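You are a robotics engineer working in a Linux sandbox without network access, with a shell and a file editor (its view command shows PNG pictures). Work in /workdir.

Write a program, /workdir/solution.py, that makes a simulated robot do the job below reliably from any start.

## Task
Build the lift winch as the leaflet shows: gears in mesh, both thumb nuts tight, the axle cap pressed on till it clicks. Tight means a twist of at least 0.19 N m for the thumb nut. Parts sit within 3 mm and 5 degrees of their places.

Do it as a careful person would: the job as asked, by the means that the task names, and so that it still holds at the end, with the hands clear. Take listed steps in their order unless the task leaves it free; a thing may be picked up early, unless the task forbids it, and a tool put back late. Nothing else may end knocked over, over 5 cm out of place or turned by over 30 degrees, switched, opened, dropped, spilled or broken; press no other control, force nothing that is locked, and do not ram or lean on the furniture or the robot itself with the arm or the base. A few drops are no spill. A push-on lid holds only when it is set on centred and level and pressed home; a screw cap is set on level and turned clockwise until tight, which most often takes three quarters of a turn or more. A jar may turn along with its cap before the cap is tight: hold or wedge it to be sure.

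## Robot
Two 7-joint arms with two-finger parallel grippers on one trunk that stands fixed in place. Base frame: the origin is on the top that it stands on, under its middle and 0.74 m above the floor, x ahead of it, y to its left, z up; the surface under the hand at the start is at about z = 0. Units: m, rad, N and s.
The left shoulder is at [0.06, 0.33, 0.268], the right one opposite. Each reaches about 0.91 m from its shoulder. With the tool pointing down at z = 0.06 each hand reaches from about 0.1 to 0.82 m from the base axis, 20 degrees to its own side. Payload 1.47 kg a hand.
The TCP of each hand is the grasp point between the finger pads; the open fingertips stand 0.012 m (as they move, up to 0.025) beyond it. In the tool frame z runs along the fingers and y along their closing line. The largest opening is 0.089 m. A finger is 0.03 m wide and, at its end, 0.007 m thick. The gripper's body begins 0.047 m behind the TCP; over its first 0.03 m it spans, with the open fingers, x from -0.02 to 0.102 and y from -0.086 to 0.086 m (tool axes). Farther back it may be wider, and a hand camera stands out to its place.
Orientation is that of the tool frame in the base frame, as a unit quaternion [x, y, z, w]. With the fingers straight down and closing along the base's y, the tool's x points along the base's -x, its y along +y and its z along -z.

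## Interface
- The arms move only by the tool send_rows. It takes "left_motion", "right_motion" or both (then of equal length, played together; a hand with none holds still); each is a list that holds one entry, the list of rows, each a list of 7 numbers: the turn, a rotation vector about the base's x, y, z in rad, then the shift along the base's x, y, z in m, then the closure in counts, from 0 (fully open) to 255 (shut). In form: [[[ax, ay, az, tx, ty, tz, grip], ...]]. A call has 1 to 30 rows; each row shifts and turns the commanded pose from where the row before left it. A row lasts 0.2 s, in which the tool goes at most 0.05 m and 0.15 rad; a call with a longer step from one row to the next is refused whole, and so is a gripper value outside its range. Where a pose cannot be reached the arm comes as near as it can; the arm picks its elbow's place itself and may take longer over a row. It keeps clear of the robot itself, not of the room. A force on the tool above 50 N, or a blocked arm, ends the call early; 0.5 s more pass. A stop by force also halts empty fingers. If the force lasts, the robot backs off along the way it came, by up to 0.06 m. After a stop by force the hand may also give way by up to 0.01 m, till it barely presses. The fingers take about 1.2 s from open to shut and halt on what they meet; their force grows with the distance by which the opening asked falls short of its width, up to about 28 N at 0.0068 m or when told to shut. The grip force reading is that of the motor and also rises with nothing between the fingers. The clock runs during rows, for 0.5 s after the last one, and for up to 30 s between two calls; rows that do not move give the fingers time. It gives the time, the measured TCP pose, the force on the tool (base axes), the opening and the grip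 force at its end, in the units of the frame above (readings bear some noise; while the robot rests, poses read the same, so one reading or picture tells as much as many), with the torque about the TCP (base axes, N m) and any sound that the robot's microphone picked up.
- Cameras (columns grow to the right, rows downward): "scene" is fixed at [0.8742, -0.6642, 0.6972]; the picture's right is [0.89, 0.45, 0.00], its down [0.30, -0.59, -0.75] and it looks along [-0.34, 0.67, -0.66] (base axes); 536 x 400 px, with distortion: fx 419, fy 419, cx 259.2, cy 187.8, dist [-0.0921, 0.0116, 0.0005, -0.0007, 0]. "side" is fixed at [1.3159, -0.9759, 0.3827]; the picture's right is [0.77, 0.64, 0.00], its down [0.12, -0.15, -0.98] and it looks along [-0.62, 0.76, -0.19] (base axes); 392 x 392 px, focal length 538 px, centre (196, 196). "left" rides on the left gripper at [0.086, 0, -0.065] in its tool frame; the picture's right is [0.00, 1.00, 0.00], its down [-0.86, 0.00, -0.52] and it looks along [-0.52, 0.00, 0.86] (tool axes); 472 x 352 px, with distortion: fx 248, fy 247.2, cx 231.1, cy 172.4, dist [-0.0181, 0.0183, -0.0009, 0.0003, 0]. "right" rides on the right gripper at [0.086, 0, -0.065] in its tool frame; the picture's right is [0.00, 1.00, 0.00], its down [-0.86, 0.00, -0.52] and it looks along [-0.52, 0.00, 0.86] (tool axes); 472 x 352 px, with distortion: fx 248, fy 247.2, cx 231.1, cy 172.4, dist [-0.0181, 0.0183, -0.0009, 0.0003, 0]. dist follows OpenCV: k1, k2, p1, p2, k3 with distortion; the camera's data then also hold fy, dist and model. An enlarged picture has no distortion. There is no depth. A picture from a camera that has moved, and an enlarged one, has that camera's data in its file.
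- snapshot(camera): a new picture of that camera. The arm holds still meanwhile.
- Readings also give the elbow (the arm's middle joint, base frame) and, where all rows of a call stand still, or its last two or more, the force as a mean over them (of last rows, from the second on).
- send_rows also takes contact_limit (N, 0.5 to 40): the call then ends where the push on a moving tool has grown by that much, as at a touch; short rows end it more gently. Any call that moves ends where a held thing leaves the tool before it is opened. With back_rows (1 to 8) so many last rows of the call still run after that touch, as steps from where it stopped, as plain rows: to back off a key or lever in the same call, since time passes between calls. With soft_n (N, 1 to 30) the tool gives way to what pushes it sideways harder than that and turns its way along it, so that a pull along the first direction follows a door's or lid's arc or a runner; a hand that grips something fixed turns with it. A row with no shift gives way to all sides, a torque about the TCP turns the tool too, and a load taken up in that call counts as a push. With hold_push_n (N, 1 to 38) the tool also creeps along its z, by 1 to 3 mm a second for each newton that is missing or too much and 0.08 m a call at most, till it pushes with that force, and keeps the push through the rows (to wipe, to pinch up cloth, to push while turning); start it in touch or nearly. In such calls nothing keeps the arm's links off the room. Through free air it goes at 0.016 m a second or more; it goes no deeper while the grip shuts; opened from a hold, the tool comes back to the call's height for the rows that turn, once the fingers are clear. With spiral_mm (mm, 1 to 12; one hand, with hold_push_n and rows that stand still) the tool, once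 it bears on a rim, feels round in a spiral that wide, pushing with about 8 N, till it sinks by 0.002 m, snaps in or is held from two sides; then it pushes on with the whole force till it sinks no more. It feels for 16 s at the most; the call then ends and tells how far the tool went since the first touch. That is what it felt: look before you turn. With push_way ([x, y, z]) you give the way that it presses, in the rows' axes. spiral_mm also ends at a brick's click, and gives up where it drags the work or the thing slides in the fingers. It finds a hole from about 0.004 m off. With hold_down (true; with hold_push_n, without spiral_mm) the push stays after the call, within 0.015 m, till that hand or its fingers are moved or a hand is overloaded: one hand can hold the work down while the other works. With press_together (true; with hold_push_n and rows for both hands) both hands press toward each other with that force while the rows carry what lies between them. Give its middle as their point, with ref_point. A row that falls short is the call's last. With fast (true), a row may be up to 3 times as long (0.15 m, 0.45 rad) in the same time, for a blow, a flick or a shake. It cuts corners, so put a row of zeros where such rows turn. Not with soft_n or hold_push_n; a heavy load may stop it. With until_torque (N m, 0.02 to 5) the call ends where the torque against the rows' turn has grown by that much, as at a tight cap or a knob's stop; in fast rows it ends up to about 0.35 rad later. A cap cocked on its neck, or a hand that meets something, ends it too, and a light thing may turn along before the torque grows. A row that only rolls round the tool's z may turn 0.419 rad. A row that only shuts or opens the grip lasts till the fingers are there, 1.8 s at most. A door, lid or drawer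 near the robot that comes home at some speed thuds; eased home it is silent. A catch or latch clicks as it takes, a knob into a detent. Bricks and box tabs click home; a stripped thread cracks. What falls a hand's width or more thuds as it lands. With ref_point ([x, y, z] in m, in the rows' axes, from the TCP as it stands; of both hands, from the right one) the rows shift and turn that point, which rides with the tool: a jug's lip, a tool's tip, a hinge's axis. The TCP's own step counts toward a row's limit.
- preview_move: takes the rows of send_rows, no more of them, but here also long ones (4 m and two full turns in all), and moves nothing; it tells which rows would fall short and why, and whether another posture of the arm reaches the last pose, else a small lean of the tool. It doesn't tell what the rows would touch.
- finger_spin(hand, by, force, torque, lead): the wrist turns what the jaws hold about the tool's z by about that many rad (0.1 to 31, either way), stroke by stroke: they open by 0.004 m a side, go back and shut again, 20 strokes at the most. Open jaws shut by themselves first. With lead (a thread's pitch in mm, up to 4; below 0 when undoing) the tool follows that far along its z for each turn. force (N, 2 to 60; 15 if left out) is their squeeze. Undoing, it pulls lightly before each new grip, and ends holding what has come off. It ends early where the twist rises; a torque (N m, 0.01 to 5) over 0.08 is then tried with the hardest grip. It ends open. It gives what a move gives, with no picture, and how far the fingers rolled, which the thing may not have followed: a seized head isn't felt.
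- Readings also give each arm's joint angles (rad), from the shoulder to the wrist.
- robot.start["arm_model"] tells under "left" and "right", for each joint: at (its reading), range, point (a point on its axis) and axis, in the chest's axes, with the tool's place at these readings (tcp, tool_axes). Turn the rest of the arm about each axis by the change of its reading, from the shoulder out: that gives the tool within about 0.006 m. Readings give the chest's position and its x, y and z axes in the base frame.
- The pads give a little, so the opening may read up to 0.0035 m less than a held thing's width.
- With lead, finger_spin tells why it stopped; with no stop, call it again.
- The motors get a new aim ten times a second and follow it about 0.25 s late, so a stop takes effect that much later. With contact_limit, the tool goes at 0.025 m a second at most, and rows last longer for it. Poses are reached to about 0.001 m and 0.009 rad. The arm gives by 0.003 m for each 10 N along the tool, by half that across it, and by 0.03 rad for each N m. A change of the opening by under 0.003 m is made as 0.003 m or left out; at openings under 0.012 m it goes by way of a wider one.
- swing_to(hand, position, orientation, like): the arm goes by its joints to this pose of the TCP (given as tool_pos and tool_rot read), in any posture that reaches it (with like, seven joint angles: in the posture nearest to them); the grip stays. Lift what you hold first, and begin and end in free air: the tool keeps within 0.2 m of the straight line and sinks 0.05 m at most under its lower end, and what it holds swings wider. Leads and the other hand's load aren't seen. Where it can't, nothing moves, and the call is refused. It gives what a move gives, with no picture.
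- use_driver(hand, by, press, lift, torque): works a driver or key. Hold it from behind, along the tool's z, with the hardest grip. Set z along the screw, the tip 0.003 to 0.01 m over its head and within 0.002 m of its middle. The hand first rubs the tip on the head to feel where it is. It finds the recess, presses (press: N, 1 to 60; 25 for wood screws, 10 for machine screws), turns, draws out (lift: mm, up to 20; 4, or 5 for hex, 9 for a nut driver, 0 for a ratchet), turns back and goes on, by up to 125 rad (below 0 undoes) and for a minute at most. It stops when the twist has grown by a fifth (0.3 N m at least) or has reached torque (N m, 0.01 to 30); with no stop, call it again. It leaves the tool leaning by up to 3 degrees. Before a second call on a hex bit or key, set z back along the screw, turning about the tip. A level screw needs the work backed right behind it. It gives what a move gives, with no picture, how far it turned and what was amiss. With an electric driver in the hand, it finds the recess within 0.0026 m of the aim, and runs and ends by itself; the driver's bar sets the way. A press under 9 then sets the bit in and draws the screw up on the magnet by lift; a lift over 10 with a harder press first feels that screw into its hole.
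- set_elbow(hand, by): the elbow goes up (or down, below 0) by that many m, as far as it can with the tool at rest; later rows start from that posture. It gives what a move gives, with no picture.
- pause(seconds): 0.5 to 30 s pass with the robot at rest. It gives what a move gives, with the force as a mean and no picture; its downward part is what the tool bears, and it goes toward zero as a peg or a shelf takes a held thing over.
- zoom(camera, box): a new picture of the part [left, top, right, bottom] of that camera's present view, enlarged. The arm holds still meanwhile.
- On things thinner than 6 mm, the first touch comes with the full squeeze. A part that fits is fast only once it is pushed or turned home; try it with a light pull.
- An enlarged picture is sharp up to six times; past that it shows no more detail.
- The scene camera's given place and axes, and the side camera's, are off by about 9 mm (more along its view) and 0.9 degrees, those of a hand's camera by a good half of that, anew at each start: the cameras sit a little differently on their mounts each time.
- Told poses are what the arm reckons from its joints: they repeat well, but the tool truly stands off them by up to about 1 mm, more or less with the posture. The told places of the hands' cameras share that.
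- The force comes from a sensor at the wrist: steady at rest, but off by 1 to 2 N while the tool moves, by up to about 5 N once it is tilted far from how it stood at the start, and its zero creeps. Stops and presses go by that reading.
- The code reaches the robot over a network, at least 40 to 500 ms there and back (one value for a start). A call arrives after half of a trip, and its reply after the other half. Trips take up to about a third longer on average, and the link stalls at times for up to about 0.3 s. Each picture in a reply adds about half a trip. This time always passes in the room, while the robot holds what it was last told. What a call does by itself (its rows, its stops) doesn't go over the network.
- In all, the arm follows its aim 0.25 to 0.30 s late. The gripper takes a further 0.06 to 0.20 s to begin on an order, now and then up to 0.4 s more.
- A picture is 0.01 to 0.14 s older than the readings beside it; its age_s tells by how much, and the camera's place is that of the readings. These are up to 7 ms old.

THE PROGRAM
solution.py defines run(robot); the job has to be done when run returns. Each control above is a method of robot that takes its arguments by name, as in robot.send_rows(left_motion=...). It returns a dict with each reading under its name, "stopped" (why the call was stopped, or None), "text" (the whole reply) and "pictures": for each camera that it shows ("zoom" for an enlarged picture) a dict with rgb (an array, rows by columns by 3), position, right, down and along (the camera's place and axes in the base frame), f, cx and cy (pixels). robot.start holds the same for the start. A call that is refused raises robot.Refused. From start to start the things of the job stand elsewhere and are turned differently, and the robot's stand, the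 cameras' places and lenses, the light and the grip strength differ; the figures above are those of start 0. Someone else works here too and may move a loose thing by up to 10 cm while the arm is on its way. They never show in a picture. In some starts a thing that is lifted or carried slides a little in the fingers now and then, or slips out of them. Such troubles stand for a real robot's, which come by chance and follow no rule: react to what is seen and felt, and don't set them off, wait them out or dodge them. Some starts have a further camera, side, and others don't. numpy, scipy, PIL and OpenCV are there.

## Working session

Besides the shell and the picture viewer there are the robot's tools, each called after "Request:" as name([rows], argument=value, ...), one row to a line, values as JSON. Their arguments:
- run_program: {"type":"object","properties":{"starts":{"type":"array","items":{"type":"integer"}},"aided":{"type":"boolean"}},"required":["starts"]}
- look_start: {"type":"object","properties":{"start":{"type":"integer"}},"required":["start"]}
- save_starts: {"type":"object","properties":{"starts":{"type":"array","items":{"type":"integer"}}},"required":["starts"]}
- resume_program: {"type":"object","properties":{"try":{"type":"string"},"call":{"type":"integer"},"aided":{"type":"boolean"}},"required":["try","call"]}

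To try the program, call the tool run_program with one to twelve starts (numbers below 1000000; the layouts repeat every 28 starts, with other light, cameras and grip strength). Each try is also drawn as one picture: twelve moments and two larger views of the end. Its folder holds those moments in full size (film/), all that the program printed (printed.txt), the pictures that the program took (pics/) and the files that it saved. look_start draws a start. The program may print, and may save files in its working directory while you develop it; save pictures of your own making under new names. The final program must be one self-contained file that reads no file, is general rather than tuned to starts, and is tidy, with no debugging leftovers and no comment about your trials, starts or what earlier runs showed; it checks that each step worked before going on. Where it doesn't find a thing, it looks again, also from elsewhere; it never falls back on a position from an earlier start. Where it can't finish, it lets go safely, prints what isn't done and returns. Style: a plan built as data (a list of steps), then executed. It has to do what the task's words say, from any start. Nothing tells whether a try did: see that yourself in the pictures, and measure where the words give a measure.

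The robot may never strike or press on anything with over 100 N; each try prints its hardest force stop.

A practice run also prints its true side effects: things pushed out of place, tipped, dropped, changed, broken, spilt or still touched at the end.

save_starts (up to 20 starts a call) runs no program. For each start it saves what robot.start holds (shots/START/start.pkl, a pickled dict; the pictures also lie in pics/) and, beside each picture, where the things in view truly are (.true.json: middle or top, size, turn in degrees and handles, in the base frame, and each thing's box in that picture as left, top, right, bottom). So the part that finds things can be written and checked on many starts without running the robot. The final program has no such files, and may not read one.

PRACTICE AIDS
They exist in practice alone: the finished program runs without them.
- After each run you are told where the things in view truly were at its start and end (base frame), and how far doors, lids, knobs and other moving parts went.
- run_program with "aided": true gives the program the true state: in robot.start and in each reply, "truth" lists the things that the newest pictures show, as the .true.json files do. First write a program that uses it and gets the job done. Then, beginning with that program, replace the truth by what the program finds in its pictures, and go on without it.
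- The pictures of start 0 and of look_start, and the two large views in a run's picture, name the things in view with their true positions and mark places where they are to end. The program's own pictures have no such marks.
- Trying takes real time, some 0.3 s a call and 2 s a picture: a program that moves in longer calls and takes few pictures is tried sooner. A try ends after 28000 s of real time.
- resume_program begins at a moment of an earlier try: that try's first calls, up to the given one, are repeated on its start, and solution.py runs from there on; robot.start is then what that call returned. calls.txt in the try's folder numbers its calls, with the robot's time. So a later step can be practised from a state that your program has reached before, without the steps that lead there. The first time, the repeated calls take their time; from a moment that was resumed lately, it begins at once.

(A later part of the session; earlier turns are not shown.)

```bash
cd /workdir && ls && ls src dev && wc -l src/*.py && cat src/a_geometry.py
```

```text
dev
pics
runs
shots
solution.py
src
start0
truth.pkl
dev:
__pycache__
build.py
cal0.pkl
cal10.pkl
cal11.pkl
cal12.pkl
cal13.pkl
cal2.pkl
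cal3.pkl
cal4.pkl
cal5.pkl
cal6.pkl
cal8.pkl
cal9.pkl
col.pkl
collect.py
corr1.pkl
devtools.py
fing.pkl
lg
lib.py
mont.py
run_aided.py
st.py
t_arm.py
t_arm2.py
t_big.py
t_cal.py
t_cal2.py
t_col.py
t_dim.py
t_dim2.py
t_f.py
t_fing.py
t_fing2.py
t_fing3.py
t_fing4.py
t_grip.py
t_plan.py
t_search.py
tmp.py
x_crank.py
x_entry.py
x_fing.py
x_nut.py
xl.py

src:
a_geometry.py
b_parts.py
c_fitting.py
d_search.py
e_chain.py
f_world.py
g_arm.py
h_grasps.py
j_job.py
k_plan.py
  223 src/a_geometry.py
   87 src/b_parts.py
  195 src/c_fitting.py
  178 src/d_search.py
  138 src/e_chain.py
   88 src/f_world.py
  202 src/g_arm.py
  141 src/h_grasps.py
  269 src/j_job.py
   17 src/k_plan.py
 1538 total
import functools
import itertools
from dataclasses import dataclass, field

import cv2
import numpy as np
from scipy.spatial.transform import Rotation

MM = 0.001
UP = np.array([0.0, 0.0, 1.0])


# --------------------------------------------------------------------------------------
# Poses (4 x 4 matrices)
# --------------------------------------------------------------------------------------

def pose(position=(0, 0, 0), rotation=None):
    result = np.eye(4)
    result[:3, 3] = position
    if rotation is not None:
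        result[:3, :3] = rotation
    return result


def shift(x=0.0, y=0.0, z=0.0):
    return pose((x, y, z))


def turn(axis, degrees):
    """A turn about the origin; axis is 'x', 'y', 'z' or a unit vector."""
    vector = np.eye(3)["xyz".index(axis)] if isinstance(axis, str) else np.asarray(axis)
    return pose(rotation=cv2.Rodrigues(vector * np.radians(degrees))[0])


def nudge(step):
    """The pose for three shifts followed by a rotation vector."""
    return pose(step[:3], cv2.Rodrigues(np.array(step[3:6], float))[0])


def inverse(frame):
    return pose(-frame[:3, :3].T @ frame[:3, 3], frame[:3, :3].T)


def apply(frame, points):
    return np.asarray(points) @ frame[:3, :3].T + frame[:3, 3]


def unit(vectors):
    return vectors / np.maximum(np.linalg.norm(vectors, axis=-1, keepdims=True), 1e-12)


def rotation_between(start, end):
    return Rotation.from_matrix(end[:3, :3] @ start[:3, :3].T).as_rotvec()


def angle_between(first, second):
    return np.degrees(np.arccos(np.clip(np.dot(unit(first), unit(second)), -1, 1)))


def tip_over(start, end):
    """The shortest turn that takes the direction start to the direction end."""
    axis = np.cross(start, end)
    if np.linalg.norm(axis) < 1e-9:
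        axis = np.cross(start, np.eye(3)[np.argmin(np.abs(start))])
    return turn(unit(axis), angle_between(start, end))


def heading(vector):
    return np.degrees(np.arctan2(vector[1], vector[0]))


def wrap(degrees, period=360.0):
    return (degrees + period / 2) % period - period / 2


# --------------------------------------------------------------------------------------
# Shapes: convex pieces that give edges to look for and volumes to keep clear of
# --------------------------------------------------------------------------------------

def circle(radius, at=(0, 0), sides=24):
    angles = np.arange(sides) * 2 * np.pi / sides
    return np.c_[np.cos(angles), np.sin(angles)] * radius + at


def oblong(x0, x1, y0, y1):
    return np.array([(x0, y0), (x1, y0), (x1, y1), (x0, y1)], float)


def square(side):
    return oblong(-side / 2, side / 2, -side / 2, side / 2)


def ring(outline, z):
    return np.c_[outline, np.full(len(outline), float(z))] * MM


def prism(outline, z0, z1):
    return np.array([ring(outline, z0), ring(outline, z1)])


def lathe(*profile, at=(0, 0), sides=24):
    """A round convex piece through the (radius, height) pairs, from the bottom up."""
    return np.array([ring(circle(radius, at, sides), z) for radius, z in profile])


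def face_normals(rings):
    """Outward normals of a piece's bands of faces, its two ends included."""
    sides = unit(np.cross(np.roll(rings, -1, 1)[:-1] - rings[:-1], rings[1:] - rings[:-1]))
    end = unit(np.cross(rings[0, 1] - rings[0, 0], rings[0, 2] - rings[0, 1]))
    ends = np.tile(end, (1, rings.shape[1], 1))
    return np.concatenate([-ends, sides, ends])


class Volume:
    """A union of convex pieces, each given as a stack of rings."""

    def __init__(self, pieces):
        self.pieces = pieces
        planes = []
        for rings in pieces:
            normals = face_normals(rings)
            corners = np.concatenate([rings[:1], rings])
            found = np.concatenate([normals, (normals * corners).sum(2, keepdims=True)], 2)
            planes.append(np.vstack([found[0, :1], found[1:-1].reshape(-1, 4), found[-1, :1]]))
        self.first = np.cumsum([0] + [len(group) for group in planes[:-1]])
        self.boxes = np.array([len(group) == 6 for group in planes])
        self.planes = np.vstack(planes)
        self.corners = np.vstack([rings.reshape(-1, 3) for rings in pieces])
        self.low, self.high = self.corners.min(0), self.corners.max(0)
        self.middle = (self.low + self.high) / 2
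        self.radius = np.linalg.norm(self.corners - self.middle, axis=1).max()

    def skin(self):
        """Points along all edges."""
        points = []
        for rings in self.pieces:
            for starts, ends in ((rings, np.roll(rings, -1, 1)), (rings[:-1], rings[1:])):
                for start, end in zip(starts.reshape(-1, 3), ends.reshape(-1, 3)):
                    count = min(int(np.linalg.norm(end - start) / (4 * MM)) + 1, 40)
                    points.append(np.linspace(start, end, count, endpoint=False))
        return np.vstack(points)

    def distance(self, points):
        """How far each point lies outside (below zero: inside); a bit less near round edges."""
        heights = points @ self.planes[:, :3].T - self.planes[:, 3]
        over_face = np.maximum.reduceat(heights, self.first, 1)
        over_edge = np.sqrt(np.add.reduceat(np.maximum(heights, 0) ** 2, self.first, 1))
        return np.where(self.boxes & (over_face > 0), over_edge, over_face).min(1)

    def gap(self, other, frame, enough=25 * MM):
        """The distance to another volume that stands at frame, but no more than enough."""
        if np.linalg.norm(apply(frame, other.middle) - self.middle) > self.radius + other.radius + enough:
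            return enough
        for volume, points in ((self, apply(frame, other.skin)), (other, apply(inverse(frame), self.skin))):
            near = ((points > volume.low - enough) & (points < volume.high + enough)).all(1)
            if near.any():
                enough = min(enough, volume.distance(points[near]).min())
        return enough

    def hides(self, points, eye, skin=0.15 * MM):
        """Whether the line of sight from the eye to each point passes through a piece."""
        if not len(points):
            return np.zeros(0, bool)
        start = (self.planes[:, :3] @ eye - self.planes[:, 3] + skin).astype(np.float32)
        slope = ((points - eye) @ self.planes[:, :3].T).astype(np.float32)
        slope[slope == 0] = 1e-12
        crossing = -start / slope
        enter = np.maximum.reduceat(np.where(slope < 0, crossing, 0), self.first, 1)
        leave = np.minimum.reduceat(np.where(slope > 0, crossing, 1), self.first, 1)
        return (np.maximum(enter, 0) < np.minimum(leave, 1)).any(1)


class Shape(Volume):
    """A volume with the edges that a camera sees on it.

    marks are (ring, facing) pairs: bores and dots on faces that look up (1) or down (-1).
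    hulls are further pieces that take up room, but whose own edges are not looked for.
    """

    def __init__(self, pieces, marks=(), hulls=(), spacing=2.0):
        super().__init__(list(pieces))
        self.bulk = Volume(list(pieces) + list(hulls))
        edges = []
        for rings in pieces:
            normals = face_normals(rings)
            for level, corners in enumerate(rings):
                edges += zip(corners, np.roll(corners, -1, 0), normals[level], normals[level + 1])
            for low, high, band in zip(rings, rings[1:], normals[1:]):
                edges += zip(low, high, band, np.roll(band, 1, 0))
        for corners, facing in marks:
            edges += [(start, end, UP * facing, UP * facing)
                      for start, end in zip(corners, np.roll(corners, -1, 0))]
        samples = []
        for start, end, one, other in edges:
            count = max(1, round(np.linalg.norm(end - start) / (spacing * MM)))
            samples += [np.r_[start + (end - start) * (k + 0.5) / count, end - start, one, other]
                        for k in range(count)]
        samples = np.array(samples)
        self.points, self.tangents = samples[:, :3], unit(samples[:, 3:6])
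        self.normals = samples[:, 6:9], samples[:, 9:]
        bend = (self.normals[0] * self.normals[1]).sum(1)
        self.sharp = (bend < 0.8) | (bend > 0.9999)

    def core(self):
        """Points well inside, where the shape's colour shows."""
        sizes = np.array([np.prod(np.ptp(rings, (0, 1))) ** (2 / 3) for rings in self.pieces])
        random, points = np.random.default_rng(0), []
        for rings, count in zip(self.pieces, np.round(40 * sizes / sizes.sum()).astype(int)):
            corners = rings.reshape(-1, 3)
            mixtures = random.dirichlet(np.full(len(corners), 1.5 / len(corners)), count)
            points.append(0.85 * mixtures @ corners + 0.15 * corners.mean(0))
        return np.vstack(points)

    def edges(self, eye, most=np.inf):
        """The edge samples that face the eye (given in the shape's own frame)."""
        sight = unit(eye - self.points)
        one, other = ((normals * sight).sum(1) for normals in self.normals)
        outline = (one > 0) != (other > 0)
        chosen = np.flatnonzero(outline | (self.sharp & (np.minimum(one, other) > 0.1)))
        chosen = chosen[::int(len(chosen) / most) + 1]
        return chosen[~self.bulk.hides(self.points[chosen], eye)]
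```

```bash
cd /workdir && cat src/b_parts.py src/c_fitting.py
```

```text
# --------------------------------------------------------------------------------------
# The kit, in mm. Each part's frame has z along its bore and its origin under that bore.
# --------------------------------------------------------------------------------------

PINS = {"front stud": (-85, 86.4), "yellow": (-36.5, 98), "blue": (0, 72.4),
        "red": (36.5, 72.4), "back stud": (85, 86.4)}  # place along the base, height of the tip
BOARD_TOP = 12 * MM


def bores(radius, low, high, x=0):
    return [(ring(circle(radius, (x, 0)), low), -1), (ring(circle(radius, (x, 0)), high), 1)]


def cylinder(radius, low, high, sides=24):
    return lathe((radius, low), (radius, high), sides=sides)


def tube(radius, height):
    return Shape([cylinder(radius, 0, height)], bores(3.4, 0, height))


def rising_face(half_width, depth):
    """The leaflet's sheet, which leans back from its foot at x = 0."""
    slab = prism(oblong(-4, 0, -half_width, half_width), 0, depth)
    return apply(shift(z=4 * MM) @ turn("y", -35), slab)


BASE = Shape([prism(oblong(-104.2, 104.2, -44.5, 44.5), 0.8, 14)]
             + [lathe((3, 14), (3, top - 1.6), (2, top), at=(x, 0), sides=16) for x, top in PINS.values()],
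             [(ring(circle(5.1, (x, -36), 16), 14.2), 1) for x in (-36.5, 0, 36.5)], spacing=4)
BOARD = Shape([prism(oblong(-150, 150, -330, 330), 0, 12)], spacing=10)
LEAFLET = Shape([rising_face(210, 310)], spacing=10, hulls=[prism(oblong(-195, 0, -210, 210), 0, 4)])
BIN = Shape([prism(oblong(-300, 0, -260, 0), 0, 88)], spacing=10)
PEG = Shape([lathe((2.5, 0), (2.5, 7), (1.5, 8), sides=12)])


@dataclass(eq=False)
class Kind:
    shape: Shape
    colour: str
    height: float  # of its bore
    bands: tuple  # where the pads can take it: (width, from height, to height)
    count: int = 1
    reversible: bool = False  # fits either way up
    period: float = 0  # the turn about its bore after which it looks the same; 0 if round
    flats: tuple = ()  # if it is taken by two flat sides: the places along x to take it at


KIT = {
    "double gear": Kind(
        Shape([cylinder(21.5, 0, 10, 48), cylinder(9.5, 10, 22)], bores(3.25, 0, 22),
              [cylinder(25.8, 0.5, 9), cylinder(13.8, 10, 21)]),
        "blue", 22, ((27.6, 12, 20), (51.6, 1, 9))),
    "drum gear": Kind(
        Shape([cylinder(21.5, 0, 10, 48), prism(square(11.8), 10, 18)], bores(3.3, 0, 18),
              [cylinder(25.8, 0.5, 9)]),
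        "red", 18, ((51.6, 1, 9),), period=90),
    "drive pinion": Kind(
        Shape([cylinder(9.5, 0, 10), cylinder(7, 10, 61), prism(square(9.6), 61, 73)], bores(3.3, 0, 73),
              [cylinder(13.8, 0.5, 9)]),
        "gold", 73, ((14, 12, 61),), period=90),
    "string drum": Kind(
        Shape([cylinder(20, 0, 9, 32), cylinder(16.3, 9, 24), cylinder(20, 24, 28, 32)],
              [bores(3.5, 0, 28)[1], (ring(square(12.8), 0), -1)]),
        "wood", 28, ((40, 0, 28),)),
    "winch crank": Kind(
        Shape([prism(oblong(-10, 32.8, -9.8, 9.8), 0, 12),
               lathe((5.4, 12), (5.4, 32.5), (4, 34), at=(27, 0), sides=16)],
              [(ring(square(10.5), 0), -1), (ring(square(10.5), 12), 1)]),
        "black", 12, ((19.6, 0, 12),), period=360, flats=(4, 12, 20)),
    "top plate": Kind(
        Shape([prism(oblong(-100, 100, -15, 15), 0, 8)],
              [mark for name, (x, _) in PINS.items()
               for mark in bores(7.6 if name == "yellow" else 3.55, 0, 8, x)], spacing=4),
        "white", 8, ((30, 0, 8),), period=360, flats=(0,)),
    "black pillar": Kind(tube(9, 51), "black", 51, ((18, 0, 51),), count=2, reversible=True),
    "thumb nut": Kind(
        Shape([cylinder(12.3, 1.7, 11)], bores(3.3, 1.7, 11), [cylinder(6, 0, 1.7)]),
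        "gold", 11, ((24.6, 1.7, 11),), count=2),
    "white spacer": Kind(tube(7, 28), "white", 28, ((14, 0, 28),), reversible=True),
    "brass collar": Kind(tube(8, 12), "gold", 12, ((16, 0, 12),), reversible=True),
    "axle cap": Kind(
        Shape([lathe((8, 0), (8, 12), (4.8, 14.5))], [bores(3, 0, 0)[0], (ring(circle(4.8), 14.5), 1)]),
        "red", 14.5, ((16, 0, 12),)),
}


# --------------------------------------------------------------------------------------
# Pictures, and fitting shapes to them
# --------------------------------------------------------------------------------------

class Camera:
    """How a camera truly sits, as a correction to its told pose."""

    def __init__(self):
        self.correction = np.eye(4)


class View:
    """One picture, freed of distortion. blinds are (volume, pose) pairs that hide things."""

    def __init__(self, picture, camera, blinds=()):
        self.camera, self.blinds = camera, list(blinds)
        self.f = float(picture["f"])
        self.centre = np.array([picture["cx"], picture["cy"]], float) - 0.5
        self.rgb = np.ascontiguousarray(picture["rgb"])
        if picture.get("dist") is not None:
            lens = np.array([[self.f, 0, self.centre[0]], [0, self.f, self.centre[1]], [0, 0, 1]])
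            true_lens = lens.copy()
            true_lens[1, 1] = picture.get("fy", self.f)
            self.rgb = cv2.undistort(self.rgb, true_lens, np.array(picture["dist"], float), None, lens)
        axes = np.array([picture["right"], picture["down"], picture["along"]]).T
        self.told = pose(picture["position"], Rotation.from_matrix(axes).as_matrix())
        self.size = np.array(self.rgb.shape[1::-1])
        self.cache = {}

    @property
    def pose(self):
        return self.told @ self.camera.correction

    @property
    def eye(self):
        return self.pose[:3, 3]

    def project(self, points):
        local = apply(inverse(self.pose), points)
        return local[..., :2] / np.maximum(local[..., 2:], 1e-3) * self.f + self.centre

    def scale(self, point):
        """Pixels per metre at the point."""
        return self.f / max(apply(inverse(self.pose), point)[2], 0.02)

    def rays(self, pixels):
        flat = (np.asarray(pixels, float) - self.centre) / self.f
        return unit(np.concatenate([flat, np.ones_like(flat[..., :1])], -1) @ self.pose[:3, :3].T)

    def on_level(self, pixels, z):
        rays = self.rays(pixels)
        return self.eye + rays * (z - self.eye[2]) / np.minimum(rays[..., 2:], -1e-3)

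    def shows(self, points, blinds=(), border=3):
        pixels = self.project(points)
        shown = ((pixels > border) & (pixels < self.size - 1 - border)).all(1)
        for volume, frame in [*self.blinds, *blinds]:
            back = inverse(frame)
            local, eye = apply(back, points), apply(back, self.eye)
            off_line = np.linalg.norm(np.cross(unit(local - eye), volume.middle - eye), axis=1)
            near = shown & (off_line < volume.radius)
            shown[near] = ~volume.hides(local[near], eye)
        return shown

    def smooth(self, sigma):
        """The picture blurred, on a scale that gives dark and bright edges a like weight."""
        sigma = 0.7 * 2.0 ** max(0, round(np.log2(sigma / 0.7)))
        if sigma not in self.cache:
            blurred = cv2.GaussianBlur(self.rgb.astype(np.float32), (0, 0), sigma)
            self.cache[sigma] = np.log(blurred + 60)
        return self.cache[sigma]


def stitch(tiles):
    """Join enlarged pictures that were taken from one place into a single picture."""
    f = tiles[0]["f"]
    spans = np.array([[-tile["cx"], -tile["cy"], tile["rgb"].shape[1] - tile["cx"],
                       tile["rgb"].shape[0] - tile["cy"]] for tile in tiles])
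    spans *= f / np.array([[tile["f"]] for tile in tiles])
    centre = -spans[:, :2].min(0)
    width, height = (spans[:, 2:].max(0) + centre).astype(int)
    rgb = np.zeros((height, width, 3), np.uint8)
    for border in (cv2.BORDER_REPLICATE, cv2.BORDER_TRANSPARENT):
        for tile, span in zip(tiles, spans):
            scale = f / tile["f"]
            x, y = span[:2] + centre + (scale - 1) / 2
            cv2.warpAffine(tile["rgb"], np.array([[scale, 0, x], [0, scale, y]]), (width, height), rgb,
                           cv2.INTER_LINEAR, border)
    return dict(tiles[0], rgb=rgb, cx=centre[0], cy=centre[1])


def sample(image, pixels):
    grid = pixels.astype(np.float32)
    return cv2.remap(image, grid[..., 0], grid[..., 1], cv2.INTER_LINEAR, None, cv2.BORDER_REPLICATE)


def seen_edges(shape, frame, view, blinds=()):
    """The shape's edge samples in the view: points in its own frame, pixels and edge normals."""
    chosen = shape.edges(apply(inverse(frame), view.eye))
    chosen = chosen[view.shows(apply(frame, shape.points[chosen]), blinds)]
    points = shape.points[chosen]
    pixels = view.project(apply(frame, points))
    along = unit(view.project(apply(frame, points + shape.tangents[chosen] * 0.1 * MM)) - pixels)
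    return points, pixels, along[:, ::-1] * (1, -1)


def edges_across(view, pixels, normals, reach):
    """The three best edges within reach of each pixel along its normal: offsets and weights."""
    step = max(0.6, reach / 10)
    count = int(np.ceil(reach / step)) + 2
    image = view.smooth(step)
    offsets = np.arange(-count, count + 1) * step
    line = pixels[:, None] + offsets[:, None] * normals[:, None]
    aside = normals[:, None, ::-1] * (1, -1) * step
    left, middle, right = (sample(image, line + aside * k) for k in (-1, 0, 1))
    profile = (left + middle + right) / 3
    across = np.linalg.norm(profile[:, 2:] - profile[:, :-2], axis=2)
    along = np.linalg.norm(right - left, axis=2)[:, 1:-1]
    before, here, after = across[:, :-2], across[:, 1:-1], across[:, 2:]
    straight = np.clip(1.25 - 1.6 * along[:, 1:-1] / (here + 1e-6), 0, 1)
    strength = here ** 2 / (here ** 2 + 0.05 ** 2) * straight
    strength *= (here > before) & (here >= after) & (here > 0.25 * across.max(1, keepdims=True))
    places = offsets[2:-2] + step * 0.5 * (before - after) / np.minimum(before - 2 * here + after, -1e-6)
    best = np.argsort(-strength * np.exp(-0.5 * (offsets[2:-2] / reach) ** 2), 1)[:, :3]
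    return np.take_along_axis(places, best, 1), np.take_along_axis(strength, best, 1)


class Matches:
    """A shape's edge samples in one view, each with the picture's edges near it."""

    def __init__(self, shape, frame, view, reach, blinds=(), fixed=False):
        self.view, self.fixed = view, frame if fixed else None
        self.points, self.pixels, self.normals = seen_edges(shape, frame, view, blinds)
        self.scale = view.scale(apply(frame, shape.middle))
        self.reach = max(reach * self.scale, 1.8)
        if len(self.points):
            self.offsets, self.weights = edges_across(view, self.pixels, self.normals, self.reach)

    def errors(self, frame, tolerance):
        """Each sample's distance to its likeliest edge in pixels, and the trust in it."""
        moved = ((self.view.project(apply(frame, self.points)) - self.pixels) * self.normals).sum(1)
        errors = self.offsets - moved[:, None]
        trust = self.weights / (1 + (errors / tolerance) ** 2) ** 2
        best = trust.argmax(1)[:, None]
        return np.take_along_axis(errors, best, 1)[:, 0], np.take_along_axis(trust, best, 1)[:, 0]

    def slopes(self, frame, middle):
        """How the samples move with the shape (about its middle) and with the camera."""
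        camera = self.view.pose
        world = apply(frame, self.points)
        local = apply(inverse(camera), world)
        depth = local[:, 2:]
        inward = -(self.normals * local[:, :2]).sum(1, keepdims=True) / depth
        pull = np.hstack([self.normals, inward]) * self.view.f / depth
        push = pull @ camera[:3, :3].T * (self.fixed is None)
        return np.hstack([push, np.cross(world - middle, push), -pull, -np.cross(local, pull)])


def fit(shape, frame, views, reaches=(3, 1.5, 0.7), blinds=(), leeway=(20, 30), axes=np.eye(3),
        camera=None, anchors=()):
    """Move the shape till its edges lie on the pictures' edges, searched within reaches (mm).

    leeway is how far the first pose may be off, in mm and degrees, as a whole or along and
    about the axes. Given a camera, its correction is fitted too, also to the anchors: known
    (shape, pose, view). Returns the pose and the share of the edges that the pictures bear out.
    """
    first = frame
    stiffness = np.diag(np.repeat([1, 1, 20 * MM, 0.05], 3) ** -2.0)
    for block, spread in ((slice(0, 3), np.multiply(leeway[0], MM)), (slice(3, 6), np.radians(leeway[1]))):
        stiffness[block, block] = axes * spread ** -2.0 @ axes.T
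    free = 12 if camera else 6
    for reach in reaches:
        matches = [Matches(shape, frame, view, reach * MM, blinds) for view in views]
        matches += [Matches(*anchor, reach * MM, fixed=True) for anchor in anchors]
        matches = [match for match in matches if len(match.points)]
        for narrowing in (0.8, 0.5, 0.35, 0.35):
            middle = apply(frame, shape.middle)
            drift = np.r_[middle - apply(first, shape.middle), rotation_between(first, frame), np.zeros(6)]
            curvature, gradient = stiffness.copy(), -stiffness @ drift
            for match in matches:
                tolerance, place = match.reach * narrowing, frame if match.fixed is None else match.fixed
                errors, trust = match.errors(place, tolerance)
                slopes = match.slopes(place, middle)
                slopes[:, 6:] *= match.view.camera is camera
                weighted = slopes.T * trust / (2 * tolerance) ** 2
                curvature += weighted @ slopes
                gradient += weighted @ errors
            step = np.linalg.solve(curvature[:free, :free], gradient[:free])
            frame = pose(middle) @ nudge(step) @ pose(-middle) @ frame
            if camera:
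                camera.correction = camera.correction @ nudge(step[6:])
    trust = [match.errors(frame, max(1.2, 0.6 * MM * match.scale))[1] for match in matches if match.fixed is None]
    return frame, float(np.concatenate(trust).mean()) if trust else 0.0
```

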